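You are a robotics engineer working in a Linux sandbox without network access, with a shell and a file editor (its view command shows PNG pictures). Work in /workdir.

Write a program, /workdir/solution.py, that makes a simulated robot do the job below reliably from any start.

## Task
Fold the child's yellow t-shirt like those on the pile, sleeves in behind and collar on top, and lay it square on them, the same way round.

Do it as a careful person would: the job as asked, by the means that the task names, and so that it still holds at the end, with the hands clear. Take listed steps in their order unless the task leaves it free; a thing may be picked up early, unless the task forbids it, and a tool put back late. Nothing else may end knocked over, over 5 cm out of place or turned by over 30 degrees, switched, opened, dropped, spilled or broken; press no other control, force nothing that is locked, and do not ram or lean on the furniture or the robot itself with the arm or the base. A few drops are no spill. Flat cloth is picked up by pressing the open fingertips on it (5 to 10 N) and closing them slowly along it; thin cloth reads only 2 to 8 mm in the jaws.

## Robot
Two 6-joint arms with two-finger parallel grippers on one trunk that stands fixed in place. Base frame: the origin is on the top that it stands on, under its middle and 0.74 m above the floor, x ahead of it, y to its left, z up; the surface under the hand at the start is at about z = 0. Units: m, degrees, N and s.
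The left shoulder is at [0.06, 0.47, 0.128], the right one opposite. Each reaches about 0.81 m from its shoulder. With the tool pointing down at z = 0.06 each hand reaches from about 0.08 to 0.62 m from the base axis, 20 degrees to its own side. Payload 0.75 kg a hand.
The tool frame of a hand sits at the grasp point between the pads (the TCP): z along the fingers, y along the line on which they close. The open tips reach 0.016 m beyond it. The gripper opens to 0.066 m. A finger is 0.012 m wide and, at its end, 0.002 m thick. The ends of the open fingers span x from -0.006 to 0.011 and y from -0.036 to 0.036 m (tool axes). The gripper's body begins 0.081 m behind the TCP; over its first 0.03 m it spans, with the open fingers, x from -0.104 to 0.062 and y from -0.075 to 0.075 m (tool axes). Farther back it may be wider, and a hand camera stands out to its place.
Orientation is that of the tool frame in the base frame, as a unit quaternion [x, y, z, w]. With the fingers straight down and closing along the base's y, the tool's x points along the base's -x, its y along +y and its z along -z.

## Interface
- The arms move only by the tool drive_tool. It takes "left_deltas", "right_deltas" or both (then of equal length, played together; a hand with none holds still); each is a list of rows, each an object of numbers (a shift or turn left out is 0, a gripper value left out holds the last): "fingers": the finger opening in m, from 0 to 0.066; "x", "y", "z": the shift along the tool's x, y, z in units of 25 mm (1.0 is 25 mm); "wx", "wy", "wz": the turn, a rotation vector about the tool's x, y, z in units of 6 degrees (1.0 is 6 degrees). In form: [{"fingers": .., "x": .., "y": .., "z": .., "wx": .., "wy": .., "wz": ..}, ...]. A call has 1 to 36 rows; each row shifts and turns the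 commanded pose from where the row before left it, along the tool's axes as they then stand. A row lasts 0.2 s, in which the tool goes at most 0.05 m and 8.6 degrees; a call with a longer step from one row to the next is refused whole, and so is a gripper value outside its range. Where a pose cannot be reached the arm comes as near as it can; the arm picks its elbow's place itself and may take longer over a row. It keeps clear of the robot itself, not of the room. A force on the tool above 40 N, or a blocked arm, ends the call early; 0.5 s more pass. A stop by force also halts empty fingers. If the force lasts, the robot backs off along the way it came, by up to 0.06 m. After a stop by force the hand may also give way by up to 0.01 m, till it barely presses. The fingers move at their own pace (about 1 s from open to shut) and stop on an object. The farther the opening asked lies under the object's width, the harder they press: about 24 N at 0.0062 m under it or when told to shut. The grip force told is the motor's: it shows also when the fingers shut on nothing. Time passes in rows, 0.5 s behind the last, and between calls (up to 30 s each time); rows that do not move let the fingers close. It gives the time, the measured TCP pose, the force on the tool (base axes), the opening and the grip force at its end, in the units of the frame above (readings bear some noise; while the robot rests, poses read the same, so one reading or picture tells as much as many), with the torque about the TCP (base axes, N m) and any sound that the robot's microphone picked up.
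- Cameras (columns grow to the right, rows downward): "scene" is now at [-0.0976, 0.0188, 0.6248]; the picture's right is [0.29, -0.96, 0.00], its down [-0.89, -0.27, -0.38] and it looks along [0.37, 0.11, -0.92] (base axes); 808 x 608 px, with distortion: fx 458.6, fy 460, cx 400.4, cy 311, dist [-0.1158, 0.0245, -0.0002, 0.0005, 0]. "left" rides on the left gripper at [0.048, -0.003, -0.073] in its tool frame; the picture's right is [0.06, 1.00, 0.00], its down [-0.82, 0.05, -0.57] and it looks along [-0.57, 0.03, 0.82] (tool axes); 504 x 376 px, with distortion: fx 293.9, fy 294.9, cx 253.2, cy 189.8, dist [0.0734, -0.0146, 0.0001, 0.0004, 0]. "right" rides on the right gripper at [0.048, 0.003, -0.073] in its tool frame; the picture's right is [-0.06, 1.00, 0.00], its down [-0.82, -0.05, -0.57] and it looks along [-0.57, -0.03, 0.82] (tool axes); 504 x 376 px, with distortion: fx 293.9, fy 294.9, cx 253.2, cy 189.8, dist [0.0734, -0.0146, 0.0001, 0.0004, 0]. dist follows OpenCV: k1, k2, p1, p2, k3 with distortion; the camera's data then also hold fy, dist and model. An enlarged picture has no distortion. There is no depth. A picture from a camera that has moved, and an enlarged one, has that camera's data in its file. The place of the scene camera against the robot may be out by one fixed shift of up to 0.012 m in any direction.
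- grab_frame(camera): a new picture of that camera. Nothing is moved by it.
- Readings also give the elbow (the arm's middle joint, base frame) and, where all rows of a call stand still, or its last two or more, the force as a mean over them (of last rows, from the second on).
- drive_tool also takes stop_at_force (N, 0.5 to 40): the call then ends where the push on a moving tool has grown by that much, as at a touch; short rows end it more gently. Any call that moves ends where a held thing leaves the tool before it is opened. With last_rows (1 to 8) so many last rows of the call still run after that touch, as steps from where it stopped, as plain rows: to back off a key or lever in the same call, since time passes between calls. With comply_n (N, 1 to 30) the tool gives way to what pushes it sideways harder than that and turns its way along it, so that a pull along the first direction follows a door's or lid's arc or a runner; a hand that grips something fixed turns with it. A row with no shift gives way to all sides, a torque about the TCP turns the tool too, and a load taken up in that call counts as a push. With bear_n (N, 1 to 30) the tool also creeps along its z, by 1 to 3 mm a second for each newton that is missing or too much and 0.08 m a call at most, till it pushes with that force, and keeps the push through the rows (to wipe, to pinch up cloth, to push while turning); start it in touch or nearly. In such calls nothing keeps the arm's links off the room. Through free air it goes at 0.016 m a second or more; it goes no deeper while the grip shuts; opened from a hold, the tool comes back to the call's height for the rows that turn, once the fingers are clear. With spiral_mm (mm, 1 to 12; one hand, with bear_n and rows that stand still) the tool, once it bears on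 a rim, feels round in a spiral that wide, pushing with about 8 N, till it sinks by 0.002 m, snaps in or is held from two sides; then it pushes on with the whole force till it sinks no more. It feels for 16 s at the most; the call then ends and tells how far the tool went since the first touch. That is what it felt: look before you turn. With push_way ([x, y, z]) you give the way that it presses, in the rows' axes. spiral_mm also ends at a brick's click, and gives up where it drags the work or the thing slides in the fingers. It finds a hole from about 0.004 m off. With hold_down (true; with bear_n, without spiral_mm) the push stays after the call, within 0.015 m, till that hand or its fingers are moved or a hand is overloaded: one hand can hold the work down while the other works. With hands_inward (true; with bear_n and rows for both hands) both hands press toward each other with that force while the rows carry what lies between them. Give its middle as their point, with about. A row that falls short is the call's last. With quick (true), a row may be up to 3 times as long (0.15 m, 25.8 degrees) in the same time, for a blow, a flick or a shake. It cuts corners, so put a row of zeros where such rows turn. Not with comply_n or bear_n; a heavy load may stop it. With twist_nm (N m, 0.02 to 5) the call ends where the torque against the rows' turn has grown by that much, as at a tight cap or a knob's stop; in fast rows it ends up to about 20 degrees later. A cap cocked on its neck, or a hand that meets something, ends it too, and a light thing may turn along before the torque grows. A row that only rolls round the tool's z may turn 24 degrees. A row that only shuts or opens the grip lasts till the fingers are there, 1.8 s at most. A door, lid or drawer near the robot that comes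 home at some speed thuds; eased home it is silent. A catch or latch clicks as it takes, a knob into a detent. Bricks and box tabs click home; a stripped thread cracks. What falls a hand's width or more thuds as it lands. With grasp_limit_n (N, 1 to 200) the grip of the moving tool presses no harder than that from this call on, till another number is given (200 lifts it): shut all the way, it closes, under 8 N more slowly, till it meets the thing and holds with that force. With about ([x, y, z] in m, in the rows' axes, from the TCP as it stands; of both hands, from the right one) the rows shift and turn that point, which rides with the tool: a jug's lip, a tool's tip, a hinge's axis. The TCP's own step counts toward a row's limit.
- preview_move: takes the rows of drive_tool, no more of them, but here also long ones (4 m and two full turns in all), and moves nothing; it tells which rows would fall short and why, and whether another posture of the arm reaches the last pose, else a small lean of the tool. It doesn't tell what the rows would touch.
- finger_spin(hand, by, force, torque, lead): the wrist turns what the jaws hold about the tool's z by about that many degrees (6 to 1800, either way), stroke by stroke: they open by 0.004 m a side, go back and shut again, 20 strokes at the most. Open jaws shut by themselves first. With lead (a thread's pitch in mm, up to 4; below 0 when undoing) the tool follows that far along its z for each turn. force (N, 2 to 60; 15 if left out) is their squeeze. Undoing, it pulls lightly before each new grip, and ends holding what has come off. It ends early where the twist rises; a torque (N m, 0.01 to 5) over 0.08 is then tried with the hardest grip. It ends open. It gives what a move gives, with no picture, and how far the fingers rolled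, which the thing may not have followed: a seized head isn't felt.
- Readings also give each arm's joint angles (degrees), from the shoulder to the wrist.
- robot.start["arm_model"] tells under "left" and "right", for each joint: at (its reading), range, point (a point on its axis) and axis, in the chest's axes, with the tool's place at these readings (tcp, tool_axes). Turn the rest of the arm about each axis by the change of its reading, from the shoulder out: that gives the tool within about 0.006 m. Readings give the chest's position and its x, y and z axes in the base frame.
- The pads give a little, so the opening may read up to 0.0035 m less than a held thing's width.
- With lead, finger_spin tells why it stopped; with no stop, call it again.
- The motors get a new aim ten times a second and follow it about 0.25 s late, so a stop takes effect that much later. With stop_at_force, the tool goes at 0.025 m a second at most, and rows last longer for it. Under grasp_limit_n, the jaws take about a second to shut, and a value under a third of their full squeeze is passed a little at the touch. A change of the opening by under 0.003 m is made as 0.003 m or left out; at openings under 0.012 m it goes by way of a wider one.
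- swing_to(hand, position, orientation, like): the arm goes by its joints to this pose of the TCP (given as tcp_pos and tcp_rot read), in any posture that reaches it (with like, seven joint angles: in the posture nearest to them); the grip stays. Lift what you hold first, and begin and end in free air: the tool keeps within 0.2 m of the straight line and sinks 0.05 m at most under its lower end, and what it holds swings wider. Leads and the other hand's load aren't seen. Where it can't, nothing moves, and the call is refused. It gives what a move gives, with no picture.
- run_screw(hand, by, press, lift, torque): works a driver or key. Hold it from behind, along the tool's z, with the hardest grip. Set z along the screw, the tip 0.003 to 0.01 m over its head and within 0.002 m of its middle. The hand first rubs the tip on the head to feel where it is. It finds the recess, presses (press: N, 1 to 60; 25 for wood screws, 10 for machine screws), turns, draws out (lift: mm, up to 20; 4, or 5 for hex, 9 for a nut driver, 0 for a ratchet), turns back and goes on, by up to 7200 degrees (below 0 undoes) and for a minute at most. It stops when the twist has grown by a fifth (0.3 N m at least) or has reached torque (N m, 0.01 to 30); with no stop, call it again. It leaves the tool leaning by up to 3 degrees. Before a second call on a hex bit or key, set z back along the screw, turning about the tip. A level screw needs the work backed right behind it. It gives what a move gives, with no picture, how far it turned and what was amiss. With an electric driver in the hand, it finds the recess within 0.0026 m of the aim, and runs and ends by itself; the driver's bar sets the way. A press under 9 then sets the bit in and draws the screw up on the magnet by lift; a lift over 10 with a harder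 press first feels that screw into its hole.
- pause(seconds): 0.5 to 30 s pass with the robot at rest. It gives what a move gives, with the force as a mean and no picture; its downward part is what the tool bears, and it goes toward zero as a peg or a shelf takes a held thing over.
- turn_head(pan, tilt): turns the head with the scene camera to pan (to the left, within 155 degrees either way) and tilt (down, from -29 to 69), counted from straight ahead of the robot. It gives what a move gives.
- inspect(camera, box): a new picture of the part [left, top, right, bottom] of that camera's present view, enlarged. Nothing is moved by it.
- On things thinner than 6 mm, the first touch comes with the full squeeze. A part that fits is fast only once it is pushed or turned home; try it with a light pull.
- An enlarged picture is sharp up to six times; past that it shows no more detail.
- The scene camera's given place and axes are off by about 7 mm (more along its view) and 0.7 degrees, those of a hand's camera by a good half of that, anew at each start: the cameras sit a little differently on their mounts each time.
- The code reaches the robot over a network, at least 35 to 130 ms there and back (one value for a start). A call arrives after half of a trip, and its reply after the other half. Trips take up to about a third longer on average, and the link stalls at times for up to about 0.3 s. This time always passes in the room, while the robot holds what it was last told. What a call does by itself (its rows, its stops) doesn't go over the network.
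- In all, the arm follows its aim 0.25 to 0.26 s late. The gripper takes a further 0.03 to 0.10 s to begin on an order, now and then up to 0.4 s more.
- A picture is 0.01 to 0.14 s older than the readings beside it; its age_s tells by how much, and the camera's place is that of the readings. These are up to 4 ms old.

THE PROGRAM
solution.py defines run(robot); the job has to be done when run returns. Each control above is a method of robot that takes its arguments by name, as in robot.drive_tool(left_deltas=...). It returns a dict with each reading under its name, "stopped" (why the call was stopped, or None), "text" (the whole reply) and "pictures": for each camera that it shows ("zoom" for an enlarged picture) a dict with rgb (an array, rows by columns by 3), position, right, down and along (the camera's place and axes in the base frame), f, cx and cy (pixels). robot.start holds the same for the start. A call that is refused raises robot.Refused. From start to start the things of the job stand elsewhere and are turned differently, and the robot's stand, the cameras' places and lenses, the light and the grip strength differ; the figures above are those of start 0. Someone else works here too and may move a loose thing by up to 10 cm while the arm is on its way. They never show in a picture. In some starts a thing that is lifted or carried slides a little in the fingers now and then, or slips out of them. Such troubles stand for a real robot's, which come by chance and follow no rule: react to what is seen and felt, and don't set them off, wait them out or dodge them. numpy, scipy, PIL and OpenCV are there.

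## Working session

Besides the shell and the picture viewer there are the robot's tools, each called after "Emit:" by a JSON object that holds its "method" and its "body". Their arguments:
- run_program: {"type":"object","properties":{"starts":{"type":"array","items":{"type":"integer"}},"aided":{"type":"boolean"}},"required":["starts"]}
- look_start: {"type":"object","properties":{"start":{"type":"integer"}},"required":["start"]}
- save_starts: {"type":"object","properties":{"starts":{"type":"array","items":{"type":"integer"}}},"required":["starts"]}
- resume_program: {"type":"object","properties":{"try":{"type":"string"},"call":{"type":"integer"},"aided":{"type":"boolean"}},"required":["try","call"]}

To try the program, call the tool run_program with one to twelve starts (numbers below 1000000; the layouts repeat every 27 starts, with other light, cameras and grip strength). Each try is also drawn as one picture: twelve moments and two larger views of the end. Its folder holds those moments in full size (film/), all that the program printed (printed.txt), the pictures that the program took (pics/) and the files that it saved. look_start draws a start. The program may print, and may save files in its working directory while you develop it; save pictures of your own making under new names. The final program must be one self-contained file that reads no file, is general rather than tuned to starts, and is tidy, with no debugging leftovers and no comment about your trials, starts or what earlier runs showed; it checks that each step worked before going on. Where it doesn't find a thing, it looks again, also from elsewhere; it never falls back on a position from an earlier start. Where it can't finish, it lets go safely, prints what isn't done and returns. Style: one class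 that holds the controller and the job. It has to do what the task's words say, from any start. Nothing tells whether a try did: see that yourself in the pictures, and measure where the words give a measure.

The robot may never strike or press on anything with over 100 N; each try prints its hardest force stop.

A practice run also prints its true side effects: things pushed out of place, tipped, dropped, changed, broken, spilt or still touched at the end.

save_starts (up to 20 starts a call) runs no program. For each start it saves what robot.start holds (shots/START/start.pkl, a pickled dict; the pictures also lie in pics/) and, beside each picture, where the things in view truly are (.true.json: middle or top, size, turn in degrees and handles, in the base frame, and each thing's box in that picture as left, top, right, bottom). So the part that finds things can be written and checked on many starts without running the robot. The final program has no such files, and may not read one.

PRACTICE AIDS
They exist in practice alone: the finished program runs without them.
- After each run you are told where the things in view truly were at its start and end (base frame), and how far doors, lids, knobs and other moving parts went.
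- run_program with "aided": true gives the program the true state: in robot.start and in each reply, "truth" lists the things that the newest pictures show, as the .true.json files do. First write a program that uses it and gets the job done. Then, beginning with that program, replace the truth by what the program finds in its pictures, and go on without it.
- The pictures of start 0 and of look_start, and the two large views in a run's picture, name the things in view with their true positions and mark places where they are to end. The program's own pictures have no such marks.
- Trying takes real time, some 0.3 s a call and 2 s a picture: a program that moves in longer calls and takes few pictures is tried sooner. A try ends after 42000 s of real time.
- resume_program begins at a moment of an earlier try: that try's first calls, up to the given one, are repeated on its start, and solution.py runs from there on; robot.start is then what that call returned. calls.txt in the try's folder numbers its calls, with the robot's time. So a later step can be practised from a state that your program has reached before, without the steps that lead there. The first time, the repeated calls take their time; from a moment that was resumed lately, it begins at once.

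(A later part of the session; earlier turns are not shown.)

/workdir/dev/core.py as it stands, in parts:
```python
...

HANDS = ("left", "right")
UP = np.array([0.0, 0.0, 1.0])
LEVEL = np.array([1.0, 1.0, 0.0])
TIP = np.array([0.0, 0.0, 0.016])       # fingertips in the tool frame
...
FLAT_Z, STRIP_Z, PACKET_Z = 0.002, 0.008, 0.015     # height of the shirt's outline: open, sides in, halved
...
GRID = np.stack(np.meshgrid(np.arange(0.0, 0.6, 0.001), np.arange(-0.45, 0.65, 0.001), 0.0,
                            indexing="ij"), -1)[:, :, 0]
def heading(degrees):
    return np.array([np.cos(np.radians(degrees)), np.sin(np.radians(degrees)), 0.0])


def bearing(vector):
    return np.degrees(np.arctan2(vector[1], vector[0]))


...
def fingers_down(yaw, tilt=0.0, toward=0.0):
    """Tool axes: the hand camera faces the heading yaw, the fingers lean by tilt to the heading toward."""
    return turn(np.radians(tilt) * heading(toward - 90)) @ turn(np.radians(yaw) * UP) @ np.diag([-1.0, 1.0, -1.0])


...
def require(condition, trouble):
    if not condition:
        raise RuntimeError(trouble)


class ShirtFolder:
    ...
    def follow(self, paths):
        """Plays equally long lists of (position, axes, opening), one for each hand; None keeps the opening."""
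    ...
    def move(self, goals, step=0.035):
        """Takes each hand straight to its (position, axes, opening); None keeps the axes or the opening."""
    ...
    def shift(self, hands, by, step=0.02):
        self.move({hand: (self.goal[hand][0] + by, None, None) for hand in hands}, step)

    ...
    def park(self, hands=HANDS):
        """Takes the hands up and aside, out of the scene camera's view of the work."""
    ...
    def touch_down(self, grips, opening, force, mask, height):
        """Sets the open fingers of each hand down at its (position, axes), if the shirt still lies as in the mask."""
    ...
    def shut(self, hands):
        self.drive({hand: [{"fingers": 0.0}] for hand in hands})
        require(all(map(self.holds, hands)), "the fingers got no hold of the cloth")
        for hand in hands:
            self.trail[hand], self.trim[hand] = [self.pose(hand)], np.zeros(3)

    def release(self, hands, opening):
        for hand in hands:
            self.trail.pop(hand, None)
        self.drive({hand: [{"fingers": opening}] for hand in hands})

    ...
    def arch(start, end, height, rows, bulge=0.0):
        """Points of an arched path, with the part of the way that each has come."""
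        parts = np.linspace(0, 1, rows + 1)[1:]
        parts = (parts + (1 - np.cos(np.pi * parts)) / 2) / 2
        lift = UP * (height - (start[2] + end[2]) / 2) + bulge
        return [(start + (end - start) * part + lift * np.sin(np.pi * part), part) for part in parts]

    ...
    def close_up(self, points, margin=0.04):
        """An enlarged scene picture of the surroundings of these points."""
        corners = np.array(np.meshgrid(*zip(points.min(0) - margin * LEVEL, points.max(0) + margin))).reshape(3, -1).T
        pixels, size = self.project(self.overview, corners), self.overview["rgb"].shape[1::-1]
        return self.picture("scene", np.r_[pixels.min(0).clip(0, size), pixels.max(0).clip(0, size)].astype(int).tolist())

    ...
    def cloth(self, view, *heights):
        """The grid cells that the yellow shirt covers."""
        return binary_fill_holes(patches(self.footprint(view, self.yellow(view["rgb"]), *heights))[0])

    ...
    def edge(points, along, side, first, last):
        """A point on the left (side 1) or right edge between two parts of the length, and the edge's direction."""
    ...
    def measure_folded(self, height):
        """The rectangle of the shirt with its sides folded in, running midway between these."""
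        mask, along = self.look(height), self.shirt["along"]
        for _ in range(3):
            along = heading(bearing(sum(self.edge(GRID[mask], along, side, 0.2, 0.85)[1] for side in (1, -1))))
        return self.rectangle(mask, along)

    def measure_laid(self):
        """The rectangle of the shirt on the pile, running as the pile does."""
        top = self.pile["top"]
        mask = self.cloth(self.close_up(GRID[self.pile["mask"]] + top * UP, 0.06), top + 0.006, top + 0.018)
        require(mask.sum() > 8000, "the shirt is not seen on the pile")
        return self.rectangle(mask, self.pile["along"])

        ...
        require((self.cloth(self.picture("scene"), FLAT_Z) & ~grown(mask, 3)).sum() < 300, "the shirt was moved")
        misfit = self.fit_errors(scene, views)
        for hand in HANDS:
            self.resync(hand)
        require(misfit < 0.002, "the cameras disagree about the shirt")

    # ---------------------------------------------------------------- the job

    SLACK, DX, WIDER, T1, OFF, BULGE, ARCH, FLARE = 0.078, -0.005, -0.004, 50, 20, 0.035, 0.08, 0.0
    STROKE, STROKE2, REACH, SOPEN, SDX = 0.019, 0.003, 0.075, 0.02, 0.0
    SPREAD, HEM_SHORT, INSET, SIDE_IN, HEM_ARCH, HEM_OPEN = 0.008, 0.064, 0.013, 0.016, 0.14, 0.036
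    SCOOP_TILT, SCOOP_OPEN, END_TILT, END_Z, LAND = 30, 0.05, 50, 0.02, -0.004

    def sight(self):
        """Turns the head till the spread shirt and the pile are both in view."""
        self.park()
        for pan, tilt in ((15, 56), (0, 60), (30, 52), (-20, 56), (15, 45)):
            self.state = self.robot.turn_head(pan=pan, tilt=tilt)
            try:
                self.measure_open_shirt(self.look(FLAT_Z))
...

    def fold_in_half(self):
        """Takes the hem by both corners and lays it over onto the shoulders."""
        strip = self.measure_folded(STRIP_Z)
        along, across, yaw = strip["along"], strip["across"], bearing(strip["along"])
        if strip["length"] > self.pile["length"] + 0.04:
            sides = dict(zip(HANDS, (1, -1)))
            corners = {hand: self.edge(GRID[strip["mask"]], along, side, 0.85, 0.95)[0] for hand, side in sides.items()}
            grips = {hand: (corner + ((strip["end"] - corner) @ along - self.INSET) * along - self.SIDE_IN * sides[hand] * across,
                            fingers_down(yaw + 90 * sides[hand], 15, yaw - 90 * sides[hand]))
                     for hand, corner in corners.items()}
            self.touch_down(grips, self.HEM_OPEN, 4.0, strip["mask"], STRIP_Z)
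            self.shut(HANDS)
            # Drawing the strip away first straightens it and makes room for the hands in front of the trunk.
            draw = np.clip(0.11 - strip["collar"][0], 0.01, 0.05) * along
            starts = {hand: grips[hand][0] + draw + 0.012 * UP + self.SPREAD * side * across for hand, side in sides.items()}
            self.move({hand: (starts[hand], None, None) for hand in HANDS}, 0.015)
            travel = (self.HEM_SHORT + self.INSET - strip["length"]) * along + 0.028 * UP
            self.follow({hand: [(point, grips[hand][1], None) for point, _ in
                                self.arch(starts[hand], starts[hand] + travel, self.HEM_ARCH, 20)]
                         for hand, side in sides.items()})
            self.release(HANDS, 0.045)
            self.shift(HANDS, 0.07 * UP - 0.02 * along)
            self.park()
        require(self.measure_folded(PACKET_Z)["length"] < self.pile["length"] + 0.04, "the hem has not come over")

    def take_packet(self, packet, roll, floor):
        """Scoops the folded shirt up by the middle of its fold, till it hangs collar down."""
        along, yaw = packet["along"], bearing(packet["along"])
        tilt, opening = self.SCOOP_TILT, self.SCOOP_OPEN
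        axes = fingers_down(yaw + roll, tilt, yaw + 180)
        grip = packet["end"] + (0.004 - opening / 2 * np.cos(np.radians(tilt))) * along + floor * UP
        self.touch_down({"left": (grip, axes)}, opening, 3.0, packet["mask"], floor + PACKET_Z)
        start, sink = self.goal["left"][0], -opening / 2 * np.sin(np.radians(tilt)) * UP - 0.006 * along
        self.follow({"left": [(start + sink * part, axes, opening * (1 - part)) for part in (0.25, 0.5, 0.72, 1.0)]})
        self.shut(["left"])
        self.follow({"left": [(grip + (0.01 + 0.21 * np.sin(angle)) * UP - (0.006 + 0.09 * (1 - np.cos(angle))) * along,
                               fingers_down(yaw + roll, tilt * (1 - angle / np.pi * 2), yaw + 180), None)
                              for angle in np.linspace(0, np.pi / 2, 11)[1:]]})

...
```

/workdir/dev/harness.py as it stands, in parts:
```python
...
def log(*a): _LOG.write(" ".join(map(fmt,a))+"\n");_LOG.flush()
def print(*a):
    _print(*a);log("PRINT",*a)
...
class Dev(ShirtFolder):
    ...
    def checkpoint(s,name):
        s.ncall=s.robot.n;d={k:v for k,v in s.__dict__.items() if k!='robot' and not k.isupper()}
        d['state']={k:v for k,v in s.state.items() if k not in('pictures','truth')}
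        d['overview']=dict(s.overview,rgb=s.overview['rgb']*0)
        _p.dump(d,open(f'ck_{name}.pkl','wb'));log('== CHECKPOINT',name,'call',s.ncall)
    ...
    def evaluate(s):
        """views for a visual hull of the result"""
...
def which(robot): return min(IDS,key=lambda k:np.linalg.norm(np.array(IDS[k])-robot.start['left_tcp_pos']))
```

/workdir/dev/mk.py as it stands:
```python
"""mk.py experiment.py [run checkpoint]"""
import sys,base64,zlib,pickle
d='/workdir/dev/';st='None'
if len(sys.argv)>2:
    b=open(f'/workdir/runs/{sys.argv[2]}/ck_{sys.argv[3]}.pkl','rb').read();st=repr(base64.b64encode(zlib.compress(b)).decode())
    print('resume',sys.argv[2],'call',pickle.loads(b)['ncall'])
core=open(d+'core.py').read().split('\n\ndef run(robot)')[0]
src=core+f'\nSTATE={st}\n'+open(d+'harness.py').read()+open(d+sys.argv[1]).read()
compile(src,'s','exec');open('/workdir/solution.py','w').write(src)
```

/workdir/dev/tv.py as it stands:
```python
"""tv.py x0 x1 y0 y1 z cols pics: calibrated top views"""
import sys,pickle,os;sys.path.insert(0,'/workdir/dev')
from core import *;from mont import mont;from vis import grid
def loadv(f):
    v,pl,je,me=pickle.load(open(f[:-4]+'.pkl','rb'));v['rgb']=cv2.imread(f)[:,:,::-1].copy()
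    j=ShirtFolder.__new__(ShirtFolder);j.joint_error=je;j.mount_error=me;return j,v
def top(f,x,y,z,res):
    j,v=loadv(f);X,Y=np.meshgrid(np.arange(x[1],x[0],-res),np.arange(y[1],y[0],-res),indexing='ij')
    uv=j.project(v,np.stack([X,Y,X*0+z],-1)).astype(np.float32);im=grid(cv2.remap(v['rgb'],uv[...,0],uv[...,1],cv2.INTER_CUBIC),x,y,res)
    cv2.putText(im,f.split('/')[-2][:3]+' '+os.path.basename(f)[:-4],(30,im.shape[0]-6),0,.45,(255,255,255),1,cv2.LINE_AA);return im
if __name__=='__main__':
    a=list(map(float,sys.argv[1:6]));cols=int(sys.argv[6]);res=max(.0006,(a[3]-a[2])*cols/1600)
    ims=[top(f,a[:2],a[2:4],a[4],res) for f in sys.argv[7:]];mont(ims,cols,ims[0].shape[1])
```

View /workdir/m_pack.png

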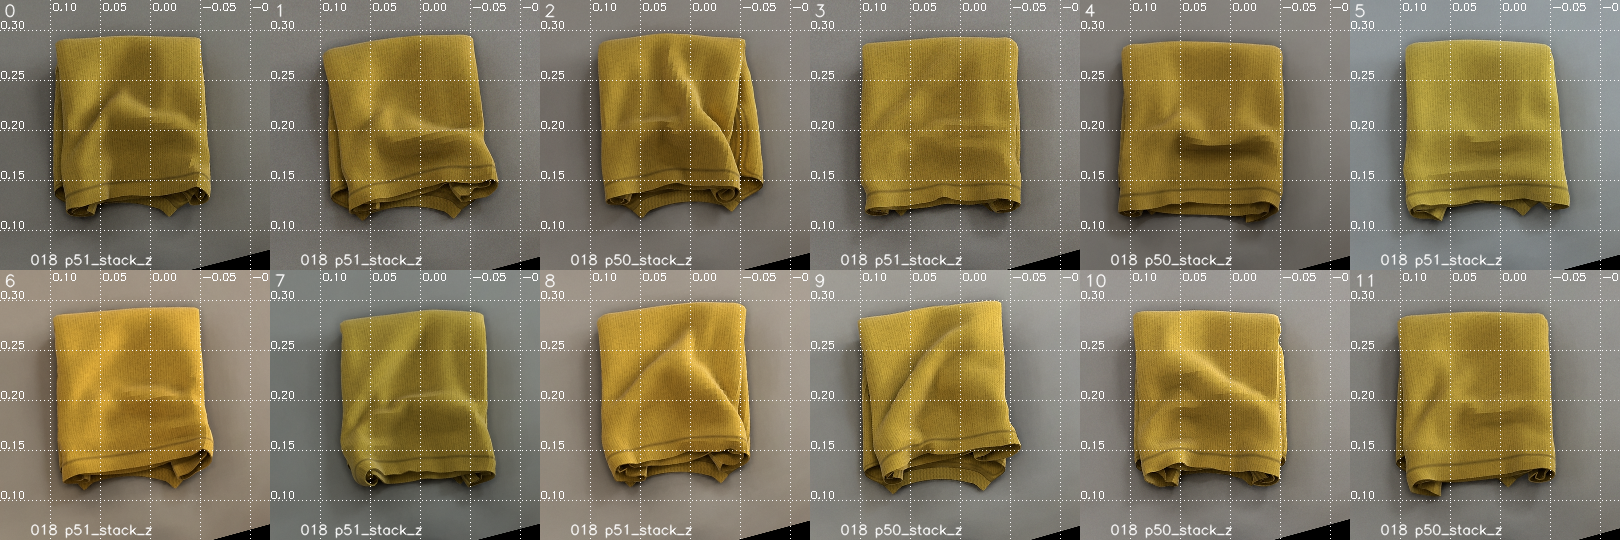

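View /workdir/m_end.png

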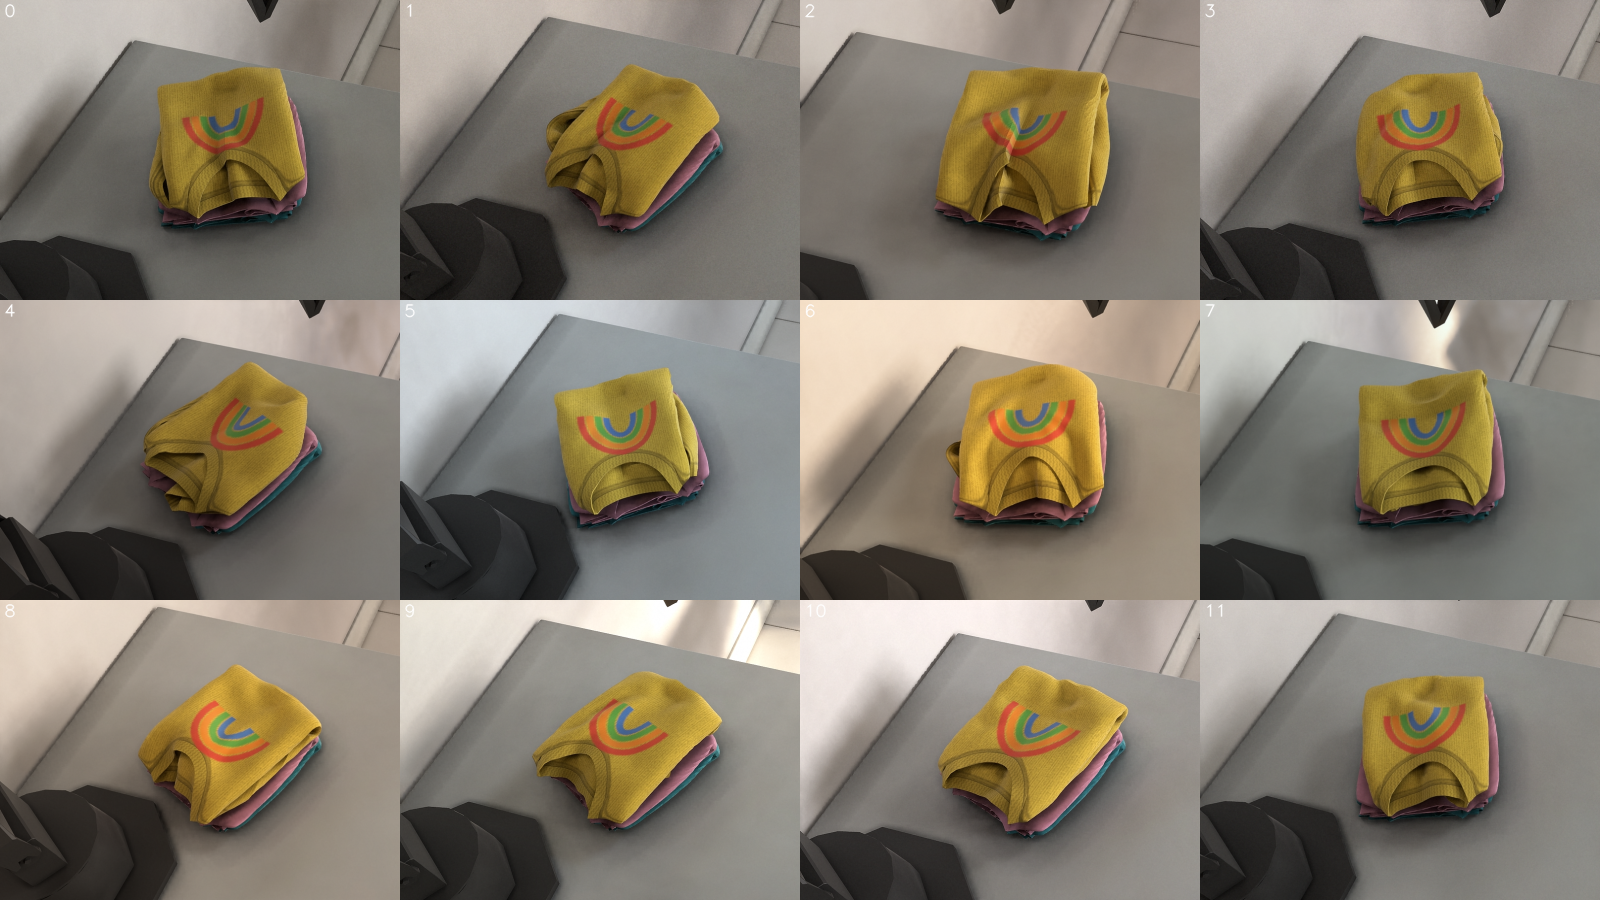

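View /workdir/m_over.png

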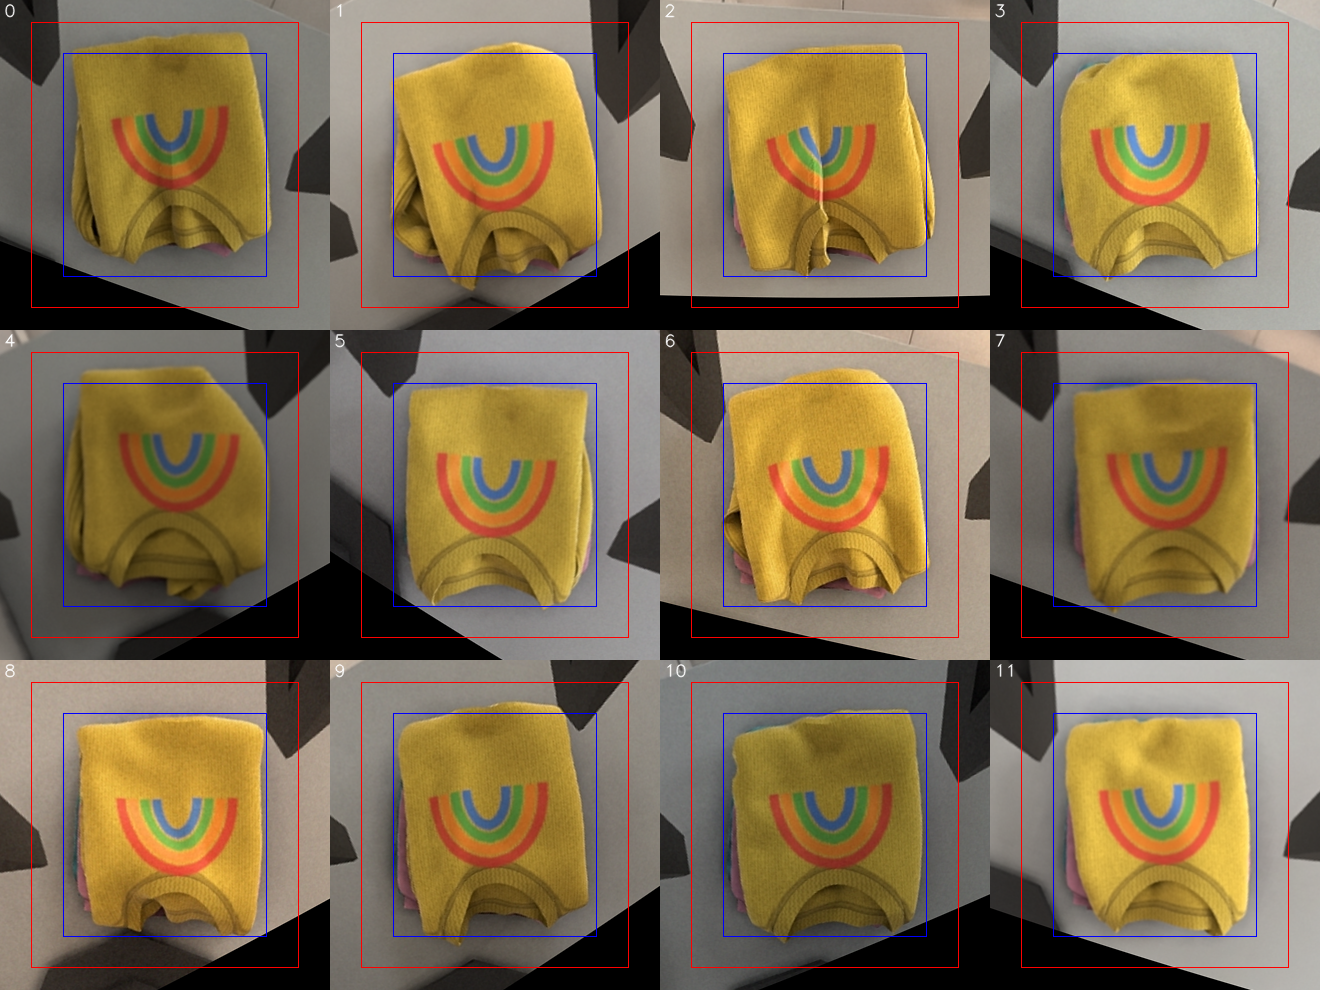

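```bash
cd /workdir/dev && ls ../runs/018_start1/ | tr '\n' ' '; F=""; for s in 1 2 9 4 5 11; do F="$F $(ls ../runs/018_start$s/p*_held_z.png | tail -1)"; done; python3 tv.py 0.06 0.36 -0.12 0.16 0.02 3 $F; python3 - <<'E'
import cv2,glob,numpy as np
ims=[cv2.resize(cv2.imread(sorted(glob.glob(f'/workdir/runs/018_start{s}/p*_held_z.png'))[-1]),(533,400)) for s in (1,2,9,4,5,11)]
cv2.imwrite('/workdir/c.png',np.vstack([np.hstack(ims[:3]),np.hstack(ims[3:])]))
E
```

```text
calls.txt ck_half.pkl ck_laid.pkl ck_one.pkl ck_open.pkl ck_two.pkl film film.png log.txt p01_sight_s.pkl p01_sight_s.png p02_sight_z.pkl p02_sight_z.png p03_calibrate_z.pkl p03_calibrate_z.png p04_calibrate_l.pkl p04_calibrate_l.png p05_calibrate_l.pkl p05_calibrate_l.png p06_calibrate_l.pkl p06_calibrate_l.png p07_calibrate_l.pkl p07_calibrate_l.png p08_calibrate_l.pkl p08_calibrate_l.png p09_calibrate_l.pkl p09_calibrate_l.png p10_calibrate_l.pkl p10_calibrate_l.png p11_calibrate_r.pkl p11_calibrate_r.png p12_calibrate_r.pkl p12_calibrate_r.png p13_calibrate_r.pkl p13_calibrate_r.png p14_calibrate_r.pkl p14_calibrate_r.png p15_calibrate_r.pkl p15_calibrate_r.png p16_calibrate_r.pkl p16_calibrate_r.png p17_calibrate_r.pkl p17_calibrate_r.png p18_calibrate_s.pkl p18_calibrate_s.png p19_survey_s.pkl p19_survey_s.png p20_survey_z.pkl p20_survey_z.png p21_measure_pile_z.pkl p21_measure_pile_z.png p22_measure_pile_l.pkl p22_measure_pile_l.png p23_fold_side_s.pkl p23_fold_side_s.png p24_fold_side_z.pkl p24_fold_side_z.png p25_touch_down_s.pkl p25_touch_down_s.png p26_shut_r.pkl p26_shut_r.png p27_pull_in_z.pkl p27_pull_in_z.png p28_pull_in_z.pkl p28_pull_in_z.png p29_held_z.pkl p29_held_z.png p30_curl_z.pkl p30_curl_z.png p31_fold_side_s.pkl p31_fold_side_s.png p32_fold_side_z.pkl p32_fold_side_z.png p33_fold_side_s.pkl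 p33_fold_side_s.png p34_fold_side_z.pkl p34_fold_side_z.png p35_touch_down_s.pkl p35_touch_down_s.png p36_shut_l.pkl p36_shut_l.png p37_pull_in_z.pkl p37_pull_in_z.png p38_held_z.pkl p38_held_z.png p39_curl_z.pkl p39_curl_z.png p40_fold_side_s.pkl p40_fold_side_s.png p41_fold_side_z.pkl p41_fold_side_z.png p42_fold_in_half_s.pkl p42_fold_in_half_s.png p43_fold_in_half_z.pkl p43_fold_in_half_z.png p44_touch_down_s.pkl p44_touch_down_s.png p45_shut_l.pkl p45_shut_l.png p46_shut_r.pkl p46_shut_r.png p47_held_z.pkl p47_held_z.png p48_fold_in_half_s.pkl p48_fold_in_half_s.png p49_fold_in_half_z.pkl p49_fold_in_half_z.png p50_stack_s.pkl p50_stack_s.png p51_stack_z.pkl p51_stack_z.png p52_touch_down_s.pkl p52_touch_down_s.png p53_shut_l.pkl p53_shut_l.png p54_bring_over_pile_s.pkl p54_bring_over_pile_s.png p55_bring_over_pile_z.pkl p55_bring_over_pile_z.png p56_bring_over_pile_s.pkl p56_bring_over_pile_s.png p57_lay_packet_z.pkl p57_lay_packet_z.png p58_lay_packet_z.pkl p58_lay_packet_z.png p59_lay_packet_z.pkl p59_lay_packet_z.png p60_stack_z.pkl p60_stack_z.png p61_evaluate_z.pkl p61_evaluate_z.png p62_evaluate_s.pkl p62_evaluate_s.png p63_evaluate_l.pkl p63_evaluate_l.png p64_pat_z.pkl p64_pat_z.png p65_evaluate_z.pkl p65_evaluate_z.png p66_evaluate_s.pkl p66_evaluate_s.png p67_evaluate_l.pkl p67_evaluate_l.png pics printed.txt solution.py 
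```

View /workdir/m.png

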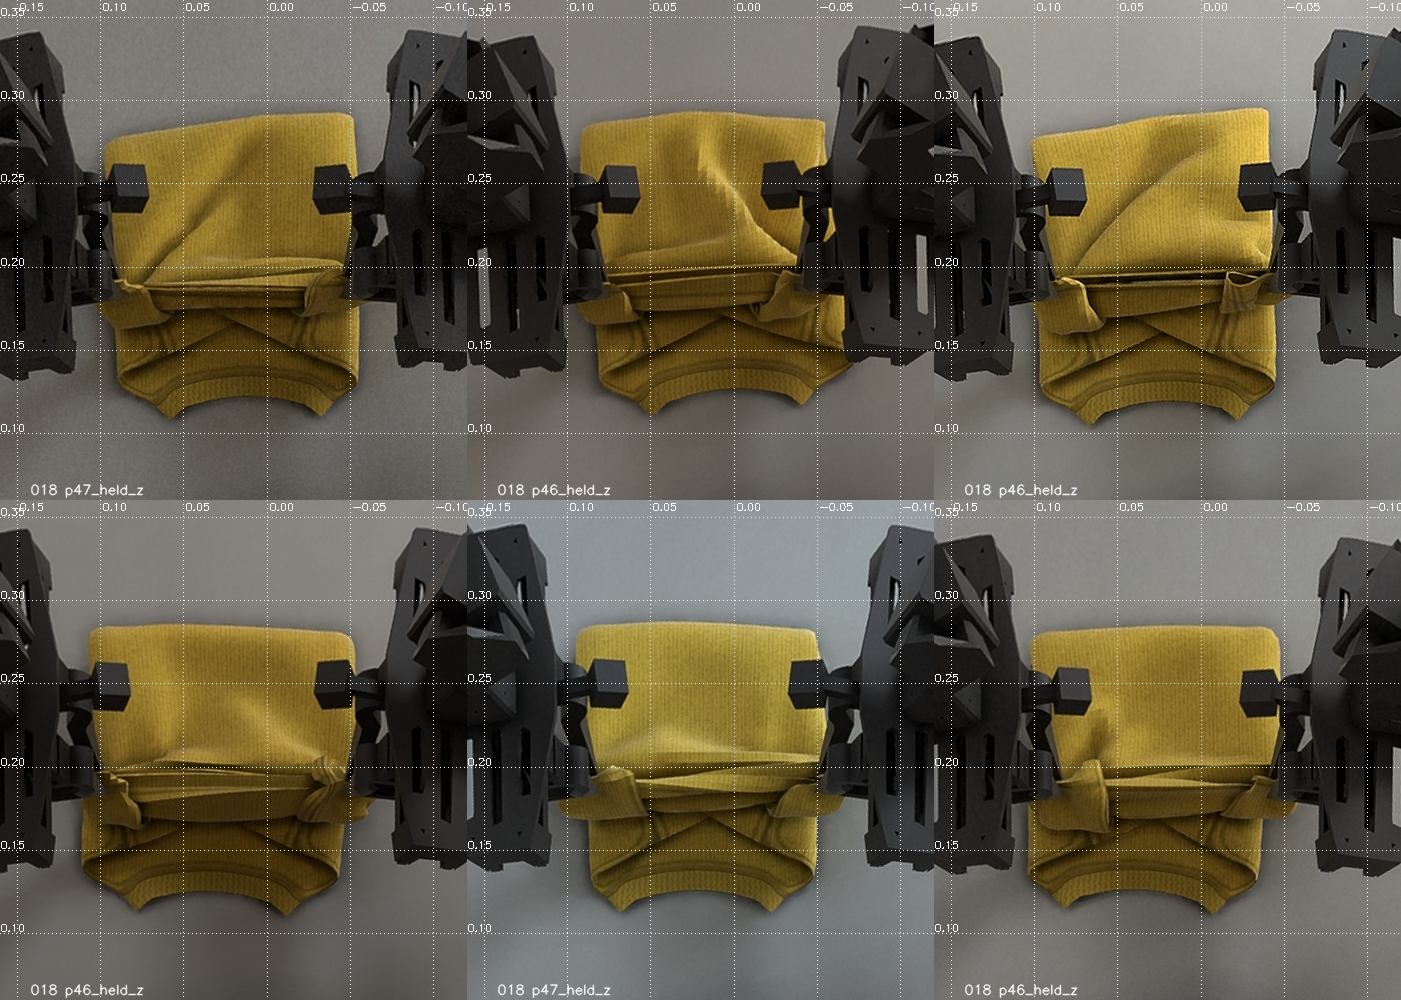

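```bash
cd /workdir/dev && python3 rep.py 018 end 1 && python3 -c "
import cv2;a=cv2.imread('/workdir/m_end.png');print(a.shape)"; cat mont.py
```

```text
(600, 1600, 3)
import sys,cv2,numpy as np,os
def mont(files,cols=2,w=750,out='/workdir/m.png'):
    ims=[]
    for f in files:
        im=cv2.imread(f) if isinstance(f,str) else f
        im=cv2.resize(im,(w,int(w*im.shape[0]/im.shape[1])),interpolation=cv2.INTER_AREA if im.shape[1]>w else cv2.INTER_CUBIC)
        if isinstance(f,str): cv2.putText(im,os.path.basename(f)[:-4],(4,16),0,.5,(255,255,255),1,cv2.LINE_AA)
        ims.append(im)
    h=max(i.shape[0] for i in ims)
    ims=[np.pad(i,((0,h-i.shape[0]),(0,0),(0,0))) for i in ims]
    while len(ims)%cols: ims.append(ims[0]*0)
    cv2.imwrite(out,np.vstack([np.hstack(ims[i:i+cols]) for i in range(0,len(ims),cols)]))
if __name__=='__main__': mont(sys.argv[3:],int(sys.argv[1]),int(sys.argv[2]))
```

View /workdir/m_end.png

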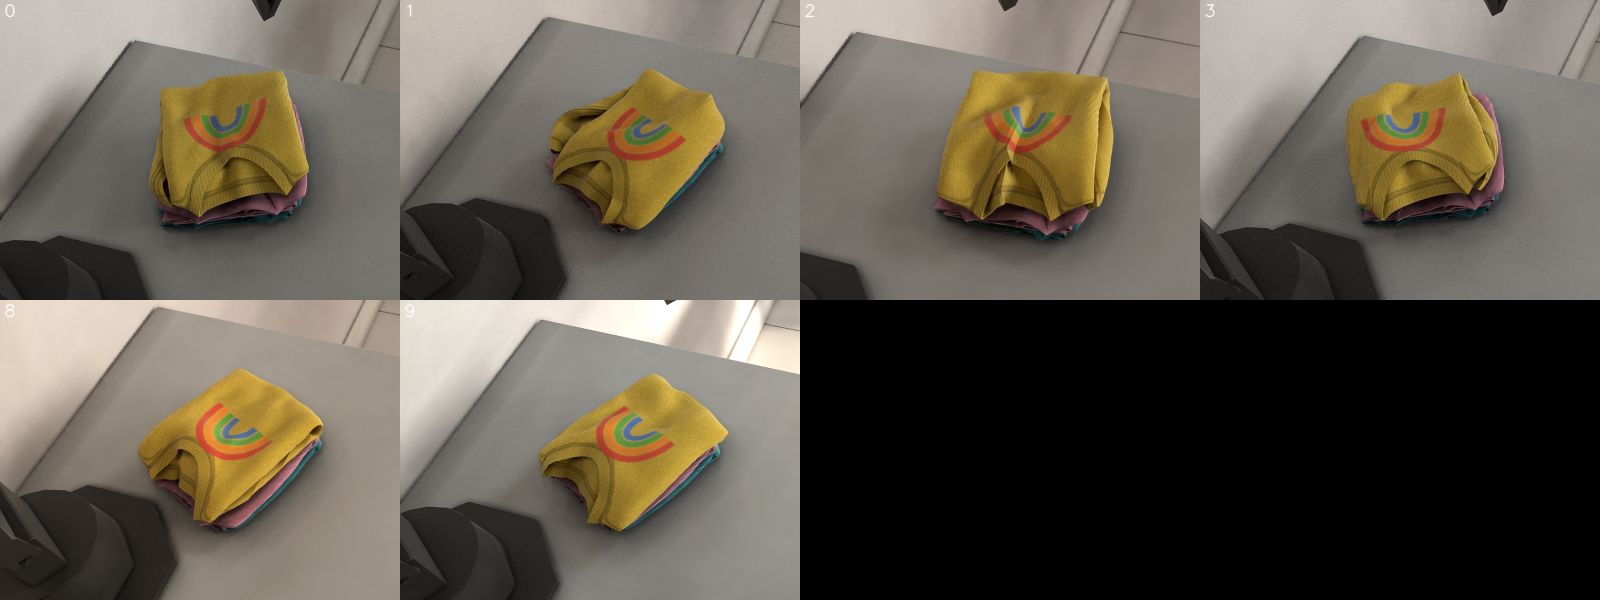

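```bash
cd /workdir/dev && cp core.py core_018.py && python3 - <<'E'
s=open('core.py').read()
a=s.index('    def fold_in_half(self):');b=s.index('    def take_packet(')
s=s[:a]+'''    def take_hem(self, strip):
        """Pinches both corners of the hem, spreads them and draws the strip straight, away from the trunk."""
        along, across, yaw, grips = strip["along"], strip["across"], bearing(strip["along"]), {}
        for hand, side in SIDES.items():
            corner = self.edge(GRID[strip["mask"]], along, side, 0.85, 0.95)[0]
            grip = corner + ((strip["end"] - corner) @ along - self.INSET) * along - self.SIDE_IN * side * across
            grips[hand] = grip, fingers_down(yaw + 90 * side, 15, yaw - 90 * side)
        self.touch_down(grips, self.HEM_OPEN, self.HEM_FORCE, strip["mask"], STRIP_Z)
        self.shut(HANDS)
        draw = np.clip(0.11 - strip["collar"][0], 0.01, 0.05) * along + 0.012 * UP
        self.move({hand: (grips[hand][0] + draw + self.SPREAD * side * across, None, None)
                   for hand, side in SIDES.items()}, 0.015)

    def lay_hem(self, strip):
        """Carries the held hem over till it is in line with the shoulders, a little short of them."""
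        points = GRID[self.cloth(self.close_up(GRID[strip["mask"]], 0.06), STRIP_Z)]
        shoulders, waist = (sum(self.edge(points, strip["along"], side, *parts)[0] for side in (1, -1)) / 2
                            for parts in ((0.12, 0.26), (0.43, 0.57)))
        along = heading(bearing(waist - shoulders))
        across, collar = np.cross(UP, along), shoulders - ((shoulders - points) @ along).max() * along
        apart = np.linalg.norm(self.goal["left"][0] - self.goal["right"][0])
        self.note('AXIS', bearing(along), collar, apart)
        paths = {}
        for hand, side in SIDES.items():
            start, axes = self.goal[hand]
            end = collar + self.HEM_SHORT * along + side * apart / 2 * across + self.HEM_Z * UP
            paths[hand] = [(point, axes, None) for point, _ in self.arch(start, end, self.HEM_ARCH, 20)]
        self.follow(paths)
        self.square_fold(along, strip["length"] / 2 + self.LONGER, np.array([collar, waist]))
        self.release(HANDS, 0.045)
        self.shift(HANDS, 0.07 * UP - 0.02 * along)
        self.park()

    def square_fold(self, along, length, region):
        """Draws each corner of the hem on till the fold runs square across the shirt, at this length from the collar."""
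        for _ in range(3):
            points = GRID[self.cloth(self.close_up(region, 0.11), PACKET_Z)]
            point, way = self.edge(points, np.cross(UP, along), -1, 0.15, 0.85)
            excess = ((point - points) @ along).max() - length + np.array([0.06, -0.06]) * (way @ along)
            self.note('SQUARE', excess)
            require(excess.max() < 0.04, "the hem has not come over")
            excess -= np.clip(excess.min(), -0.008, 0)
            if excess.max() < 0.0025:
                return
            self.move({hand: (self.goal[hand][0] - self.GAIN * np.clip(part, 0, 0.018) * along, None, None)
                       for hand, part in zip(HANDS, excess)}, 0.008)

    def fold_in_half(self):
        strip = self.measure_folded(STRIP_Z)
        if strip["length"] > self.pile["length"] + 0.04:
            self.take_hem(strip)
            self.lay_hem(strip)
        require(self.measure_folded(PACKET_Z)["length"] < self.pile["length"] + 0.04, "the hem has not come over")

'''+s[b:]
s=s.replace('HANDS = ("left", "right")\n','HANDS = ("left", "right")\nSIDES = {"left": 1, "right": -1}\n')
s=s.replace('''0.078, -0.005, -0.004, 50, 20, 0.035, 0.08, 0.0''','''0.078, -0.005, -0.006, 50, 20, 0.035, 0.08, 0.015''')
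s=s.replace('''= 0.019, 0.003, 0.075, 0.02, 0.0''','''= 0.018, 0.003, 0.075, 0.02, 0.01''')
s=s.replace('''= 0.008, 0.064, 0.013, 0.016, 0.14, 0.036
''','''= 0.008, 0.082, 0.013, 0.016, 0.14, 0.036
    HEM_Z, LONGER, GAIN, HEM_FORCE = 0.04, 0.002, 1.6, 4.0
''')
open('core.py','w').write(s)
E
cat > h4.py <<'E'
class X(Dev):
    def note(s,*a):
        log(*a)
    def fold_side(s,side):
        s.checkpoint('open' if side>0 else 'one');super().fold_side(side)
    def fold_in_half(s):
        s.checkpoint('two');super().fold_in_half()
    def stack(s):
        s.checkpoint('half');super().stack();s.measure_laid();s.checkpoint('laid');s.evaluate()
V=[{},dict(INSET=.018,HEM_SHORT=.087),dict(INSET=.023,HEM_SHORT=.092),dict(HEM_Z=.05)]
def run(robot):
    import os
    s=X(robot);k=which(robot);v=V[k%len(V)];log(k,v,robot.start['left_tcp_pos'],os.getcwd());s.__dict__.update(v);s.run()
E
python3 mk.py h4.py
```

```text
(no output)
```

Emit:
{"method": "run_program", "body": {"starts": [27,28,29,30,31,32,33,34,35,36,37,38], "aided": true}}

```text
start 27: the program ran to its end; ended at 196 s after 143 calls; force stops 0; side effects: none; picture: runs/019_start27/film.png
truly, at the start (base frame, m): yellow t-shirt middle [0.241, 0.02, 0.002], its own corners (two of the hem, then the upper outer ends) [[0.424, 0.155, 0.002], [0.423, -0.114, 0.005], [0.154, -0.189, 0.003], [0.154, 0.229, 0.003]], the middle of its top edge [0.081, 0.02, 0.002], 100% lying open; folded pink t-shirt middle [0.295, 0.366, 0.03], turned 113.0 degrees; folded teal t-shirt middle [0.295, 0.369, 0.01], turned 110.0 degrees
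truly, at the end (base frame, m): yellow t-shirt middle [0.307, 0.368, 0.057], its own corners (two of the hem, then the upper outer ends) [[0.24, 0.326, 0.055], [0.22, 0.385, 0.053], [0.319, 0.315, 0.065], [0.269, 0.408, 0.06]], the middle of its top edge [0.221, 0.343, 0.052], 25% lying open; folded pink t-shirt middle [0.295, 0.366, 0.03], turned 113.0 degrees; folded teal t-shirt middle [0.295, 0.369, 0.01], turned 110.0 degrees
The shirt lies folded on the pile.

start 28: the program ran to its end; ended at 188 s after 147 calls; force stops 0; side effects: none; picture: runs/019_start28/film.png
truly, at the start (base frame, m): yellow t-shirt middle [0.241, 0.02, 0.002], its own corners (two of the hem, then the upper outer ends) [[0.423, 0.155, 0.002], [0.424, -0.114, 0.005], [0.154, -0.189, 0.003], [0.153, 0.229, 0.003]], the middle of its top edge [0.081, 0.02, 0.002], 100% lying open; folded pink t-shirt middle [0.255, 0.354, 0.03], turned 64.0 degrees; folded teal t-shirt middle [0.262, 0.363, 0.01], turned 62.0 degrees
truly, at the end (base frame, m): yellow t-shirt middle [0.262, 0.358, 0.059], its own corners (two of the hem, then the upper outer ends) [[0.214, 0.368, 0.042], [0.236, 0.394, 0.041], [0.21, 0.329, 0.041], [0.231, 0.41, 0.063]], the middle of its top edge [0.201, 0.409, 0.042], 24% lying open; folded pink t-shirt middle [0.255, 0.354, 0.03], turned 64.0 degrees; folded teal t-shirt middle [0.262, 0.363, 0.01], turned 62.0 degrees
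The shirt lies folded on the pile.

start 29: the program ran to its end; ended at 179 s after 149 calls; force stops 0; side effects: none; picture: runs/019_start29/film.png
truly, at the start (base frame, m): yellow t-shirt middle [0.241, 0.02, 0.002], its own corners (two of the hem, then the upper outer ends) [[0.424, 0.155, 0.002], [0.423, -0.114, 0.005], [0.154, -0.189, 0.003], [0.154, 0.229, 0.003]], the middle of its top edge [0.081, 0.02, 0.002], 100% lying open; folded pink t-shirt middle [0.312, 0.305, 0.03], turned 93.0 degrees; folded teal t-shirt middle [0.313, 0.313, 0.01], turned 91.0 degrees
truly, at the end (base frame, m): yellow t-shirt middle [0.335, 0.304, 0.057], its own corners (two of the hem, then the upper outer ends) [[0.257, 0.259, 0.048], [0.269, 0.333, 0.05], [0.332, 0.243, 0.056], [0.311, 0.357, 0.06]], the middle of its top edge [0.242, 0.29, 0.042], 26% lying open; folded pink t-shirt middle [0.312, 0.305, 0.03], turned 93.0 degrees; folded teal t-shirt middle [0.313, 0.313, 0.01], turned 91.0 degrees
The shirt lies folded on the pile.

start 30: the program ran to its end; ended at 196 s after 145 calls; force stops 0; side effects: none; picture: runs/019_start30/film.png
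truly, at the start (base frame, m): yellow t-shirt middle [0.241, 0.02, 0.002], its own corners (two of the hem, then the upper outer ends) [[0.423, 0.155, 0.002], [0.424, -0.114, 0.005], [0.154, -0.189, 0.003], [0.153, 0.229, 0.003]], the middle of its top edge [0.081, 0.02, 0.002], 100% lying open; folded pink t-shirt middle [0.28, 0.391, 0.03], turned 115.0 degrees; folded teal t-shirt middle [0.279, 0.394, 0.01], turned 112.0 degrees
truly, at the end (base frame, m): yellow t-shirt middle [0.291, 0.394, 0.057], its own corners (two of the hem, then the upper outer ends) [[0.234, 0.309, 0.042], [0.209, 0.394, 0.052], [0.285, 0.346, 0.066], [0.265, 0.445, 0.065]], the middle of its top edge [0.215, 0.364, 0.043], 25% lying open; folded pink t-shirt middle [0.28, 0.391, 0.03], turned 115.0 degrees; folded teal t-shirt middle [0.279, 0.394, 0.01], turned 112.0 degrees
The shirt lies folded on the pile.

start 31: the program ran to its end; ended at 191 s after 144 calls; force stops 0; side effects: none; picture: runs/019_start31/film.png
truly, at the start (base frame, m): yellow t-shirt middle [0.241, 0.02, 0.002], its own corners (two of the hem, then the upper outer ends) [[0.423, 0.155, 0.002], [0.424, -0.114, 0.005], [0.154, -0.189, 0.003], [0.153, 0.229, 0.003]], the middle of its top edge [0.081, 0.02, 0.002], 100% lying open; folded pink t-shirt middle [0.275, 0.416, 0.03], turned 65.0 degrees; folded teal t-shirt middle [0.282, 0.425, 0.01], turned 62.0 degrees
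truly, at the end (base frame, m): yellow t-shirt middle [0.278, 0.409, 0.057], its own corners (two of the hem, then the upper outer ends) [[0.205, 0.436, 0.044], [0.25, 0.469, 0.052], [0.247, 0.372, 0.058], [0.277, 0.464, 0.071]], the middle of its top edge [0.206, 0.442, 0.042], 27% lying open; folded pink t-shirt middle [0.275, 0.416, 0.03], turned 65.0 degrees; folded teal t-shirt middle [0.282, 0.425, 0.01], turned 62.0 degrees
The shirt lies folded on the pile.

start 32: the program ran to its end; ended at 195 s after 146 calls; force stops 0; side effects: none; picture: runs/019_start32/film.png
truly, at the start (base frame, m): yellow t-shirt middle [0.241, 0.02, 0.002], its own corners (two of the hem, then the upper outer ends) [[0.424, 0.155, 0.002], [0.423, -0.114, 0.005], [0.154, -0.189, 0.003], [0.154, 0.229, 0.003]], the middle of its top edge [0.081, 0.02, 0.002], 100% lying open; folded pink t-shirt middle [0.247, 0.363, 0.03], turned 126.0 degrees; folded teal t-shirt middle [0.246, 0.374, 0.01], turned 123.0 degrees
truly, at the end (base frame, m): yellow t-shirt middle [0.259, 0.368, 0.06], its own corners (two of the hem, then the upper outer ends) [[0.217, 0.323, 0.042], [0.206, 0.358, 0.048], [0.268, 0.305, 0.048], [0.205, 0.379, 0.06]], the middle of its top edge [0.189, 0.316, 0.05], 25% lying open; folded pink t-shirt middle [0.247, 0.363, 0.03], turned 126.0 degrees; folded teal t-shirt middle [0.246, 0.374, 0.01], turned 123.0 degrees
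The shirt lies folded on the pile.

start 33: the program ran to its end; ended at 186 s after 142 calls; force stops 0; side effects: none; picture: runs/019_start33/film.png
truly, at the start (base frame, m): yellow t-shirt middle [0.241, 0.02, 0.002], its own corners (two of the hem, then the upper outer ends) [[0.423, 0.155, 0.002], [0.424, -0.114, 0.005], [0.154, -0.189, 0.003], [0.153, 0.229, 0.003]], the middle of its top edge [0.081, 0.02, 0.002], 100% lying open; folded pink t-shirt middle [0.298, 0.396, 0.03], turned 106.0 degrees; folded teal t-shirt middle [0.298, 0.399, 0.01], turned 103.0 degrees
truly, at the end (base frame, m): yellow t-shirt middle [0.319, 0.4, 0.055], its own corners (two of the hem, then the upper outer ends) [[0.275, 0.336, 0.041], [0.264, 0.422, 0.041], [0.311, 0.34, 0.048], [0.259, 0.434, 0.05]], the middle of its top edge [0.233, 0.368, 0.042], 28% lying open; folded pink t-shirt middle [0.298, 0.396, 0.03], turned 106.0 degrees; folded teal t-shirt middle [0.298, 0.399, 0.01], turned 103.0 degrees
The shirt lies folded on the pile.

start 34: the program ran to its end; ended at 186 s after 144 calls; force stops 0; side effects: none; picture: runs/019_start34/film.png
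truly, at the start (base frame, m): yellow t-shirt middle [0.241, 0.02, 0.002], its own corners (two of the hem, then the upper outer ends) [[0.424, 0.155, 0.002], [0.423, -0.114, 0.005], [0.154, -0.189, 0.003], [0.154, 0.229, 0.003]], the middle of its top edge [0.081, 0.02, 0.002], 100% lying open; folded pink t-shirt middle [0.306, 0.344, 0.03], turned 112.0 degrees; folded teal t-shirt middle [0.306, 0.347, 0.01], turned 109.0 degrees
truly, at the end (base frame, m): yellow t-shirt middle [0.323, 0.353, 0.057], its own corners (two of the hem, then the upper outer ends) [[0.258, 0.316, 0.042], [0.249, 0.364, 0.051], [0.336, 0.303, 0.041], [0.277, 0.37, 0.072]], the middle of its top edge [0.25, 0.3, 0.05], 26% lying open; folded pink t-shirt middle [0.306, 0.344, 0.03], turned 112.0 degrees; folded teal t-shirt middle [0.306, 0.347, 0.01], turned 109.0 degrees
The shirt lies folded on the pile.

start 35: the program ran to its end; ended at 180 s after 142 calls; force stops 0; side effects: none; picture: runs/019_start35/film.png
truly, at the start (base frame, m): yellow t-shirt middle [0.241, 0.02, 0.002], its own corners (two of the hem, then the upper outer ends) [[0.424, 0.155, 0.002], [0.423, -0.114, 0.005], [0.154, -0.189, 0.003], [0.154, 0.229, 0.003]], the middle of its top edge [0.081, 0.02, 0.002], 100% lying open; folded pink t-shirt middle [0.237, 0.358, 0.03], turned 66.0 degrees; folded teal t-shirt middle [0.244, 0.368, 0.01], turned 64.0 degrees
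truly, at the end (base frame, m): yellow t-shirt middle [0.245, 0.353, 0.057], its own corners (two of the hem, then the upper outer ends) [[0.168, 0.36, 0.05], [0.201, 0.426, 0.043], [0.219, 0.303, 0.063], [0.254, 0.407, 0.061]], the middle of its top edge [0.174, 0.394, 0.061], 25% lying open; folded pink t-shirt middle [0.237, 0.358, 0.03], turned 66.0 degrees; folded teal t-shirt middle [0.244, 0.368, 0.01], turned 64.0 degrees
The shirt lies folded on the pile.

start 36: the program ran to its end; ended at 183 s after 141 calls; force stops 0; side effects: none; picture: runs/019_start36/film.png
truly, at the start (base frame, m): yellow t-shirt middle [0.241, 0.02, 0.002], its own corners (two of the hem, then the upper outer ends) [[0.424, 0.155, 0.002], [0.423, -0.114, 0.005], [0.154, -0.189, 0.003], [0.154, 0.229, 0.003]], the middle of its top edge [0.081, 0.02, 0.002], 100% lying open; folded pink t-shirt middle [0.264, 0.353, 0.03], turned 60.0 degrees; folded teal t-shirt middle [0.272, 0.359, 0.01], turned 58.0 degrees
truly, at the end (base frame, m): yellow t-shirt middle [0.271, 0.345, 0.057], its own corners (two of the hem, then the upper outer ends) [[0.192, 0.354, 0.046], [0.236, 0.415, 0.042], [0.226, 0.303, 0.059], [0.264, 0.401, 0.059]], the middle of its top edge [0.193, 0.395, 0.042], 28% lying open; folded pink t-shirt middle [0.264, 0.353, 0.03], turned 60.0 degrees; folded teal t-shirt middle [0.272, 0.359, 0.01], turned 58.0 degrees
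The shirt lies folded on the pile.

start 37: the program ran to its end; ended at 189 s after 142 calls; force stops 0; side effects: none; picture: runs/019_start37/film.png
truly, at the start (base frame, m): yellow t-shirt middle [0.241, 0.02, 0.002], its own corners (two of the hem, then the upper outer ends) [[0.423, 0.155, 0.002], [0.424, -0.114, 0.005], [0.154, -0.189, 0.003], [0.153, 0.229, 0.003]], the middle of its top edge [0.081, 0.02, 0.002], 100% lying open; folded pink t-shirt middle [0.279, 0.386, 0.03], turned 71.0 degrees; folded teal t-shirt middle [0.285, 0.399, 0.01], turned 68.0 degrees
truly, at the end (base frame, m): yellow t-shirt middle [0.287, 0.381, 0.058], its own corners (two of the hem, then the upper outer ends) [[0.191, 0.364, 0.042], [0.224, 0.428, 0.048], [0.249, 0.341, 0.055], [0.296, 0.444, 0.062]], the middle of its top edge [0.214, 0.407, 0.044], 24% lying open; folded pink t-shirt middle [0.279, 0.386, 0.03], turned 71.0 degrees; folded teal t-shirt middle [0.285, 0.399, 0.01], turned 68.0 degrees
The shirt lies folded on the pile.

start 38: the program ran to its end; ended at 199 s after 141 calls; force stops 0; side effects: none; picture: runs/019_start38/film.png
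truly, at the start (base frame, m): yellow t-shirt middle [0.241, 0.02, 0.002], its own corners (two of the hem, then the upper outer ends) [[0.424, 0.155, 0.002], [0.423, -0.114, 0.005], [0.154, -0.189, 0.003], [0.154, 0.229, 0.003]], the middle of its top edge [0.081, 0.02, 0.002], 100% lying open; folded pink t-shirt middle [0.259, 0.346, 0.03], turned 111.0 degrees; folded teal t-shirt middle [0.259, 0.35, 0.01], turned 108.0 degrees
truly, at the end (base frame, m): yellow t-shirt middle [0.272, 0.35, 0.056], its own corners (two of the hem, then the upper outer ends) [[0.214, 0.286, 0.052], [0.183, 0.359, 0.042], [0.292, 0.295, 0.058], [0.236, 0.392, 0.063]], the middle of its top edge [0.183, 0.322, 0.054], 25% lying open; folded pink t-shirt middle [0.259, 0.346, 0.03], turned 111.0 degrees; folded teal t-shirt middle [0.259, 0.35, 0.01], turned 108.0 degrees
The shirt lies folded on the pile.
```

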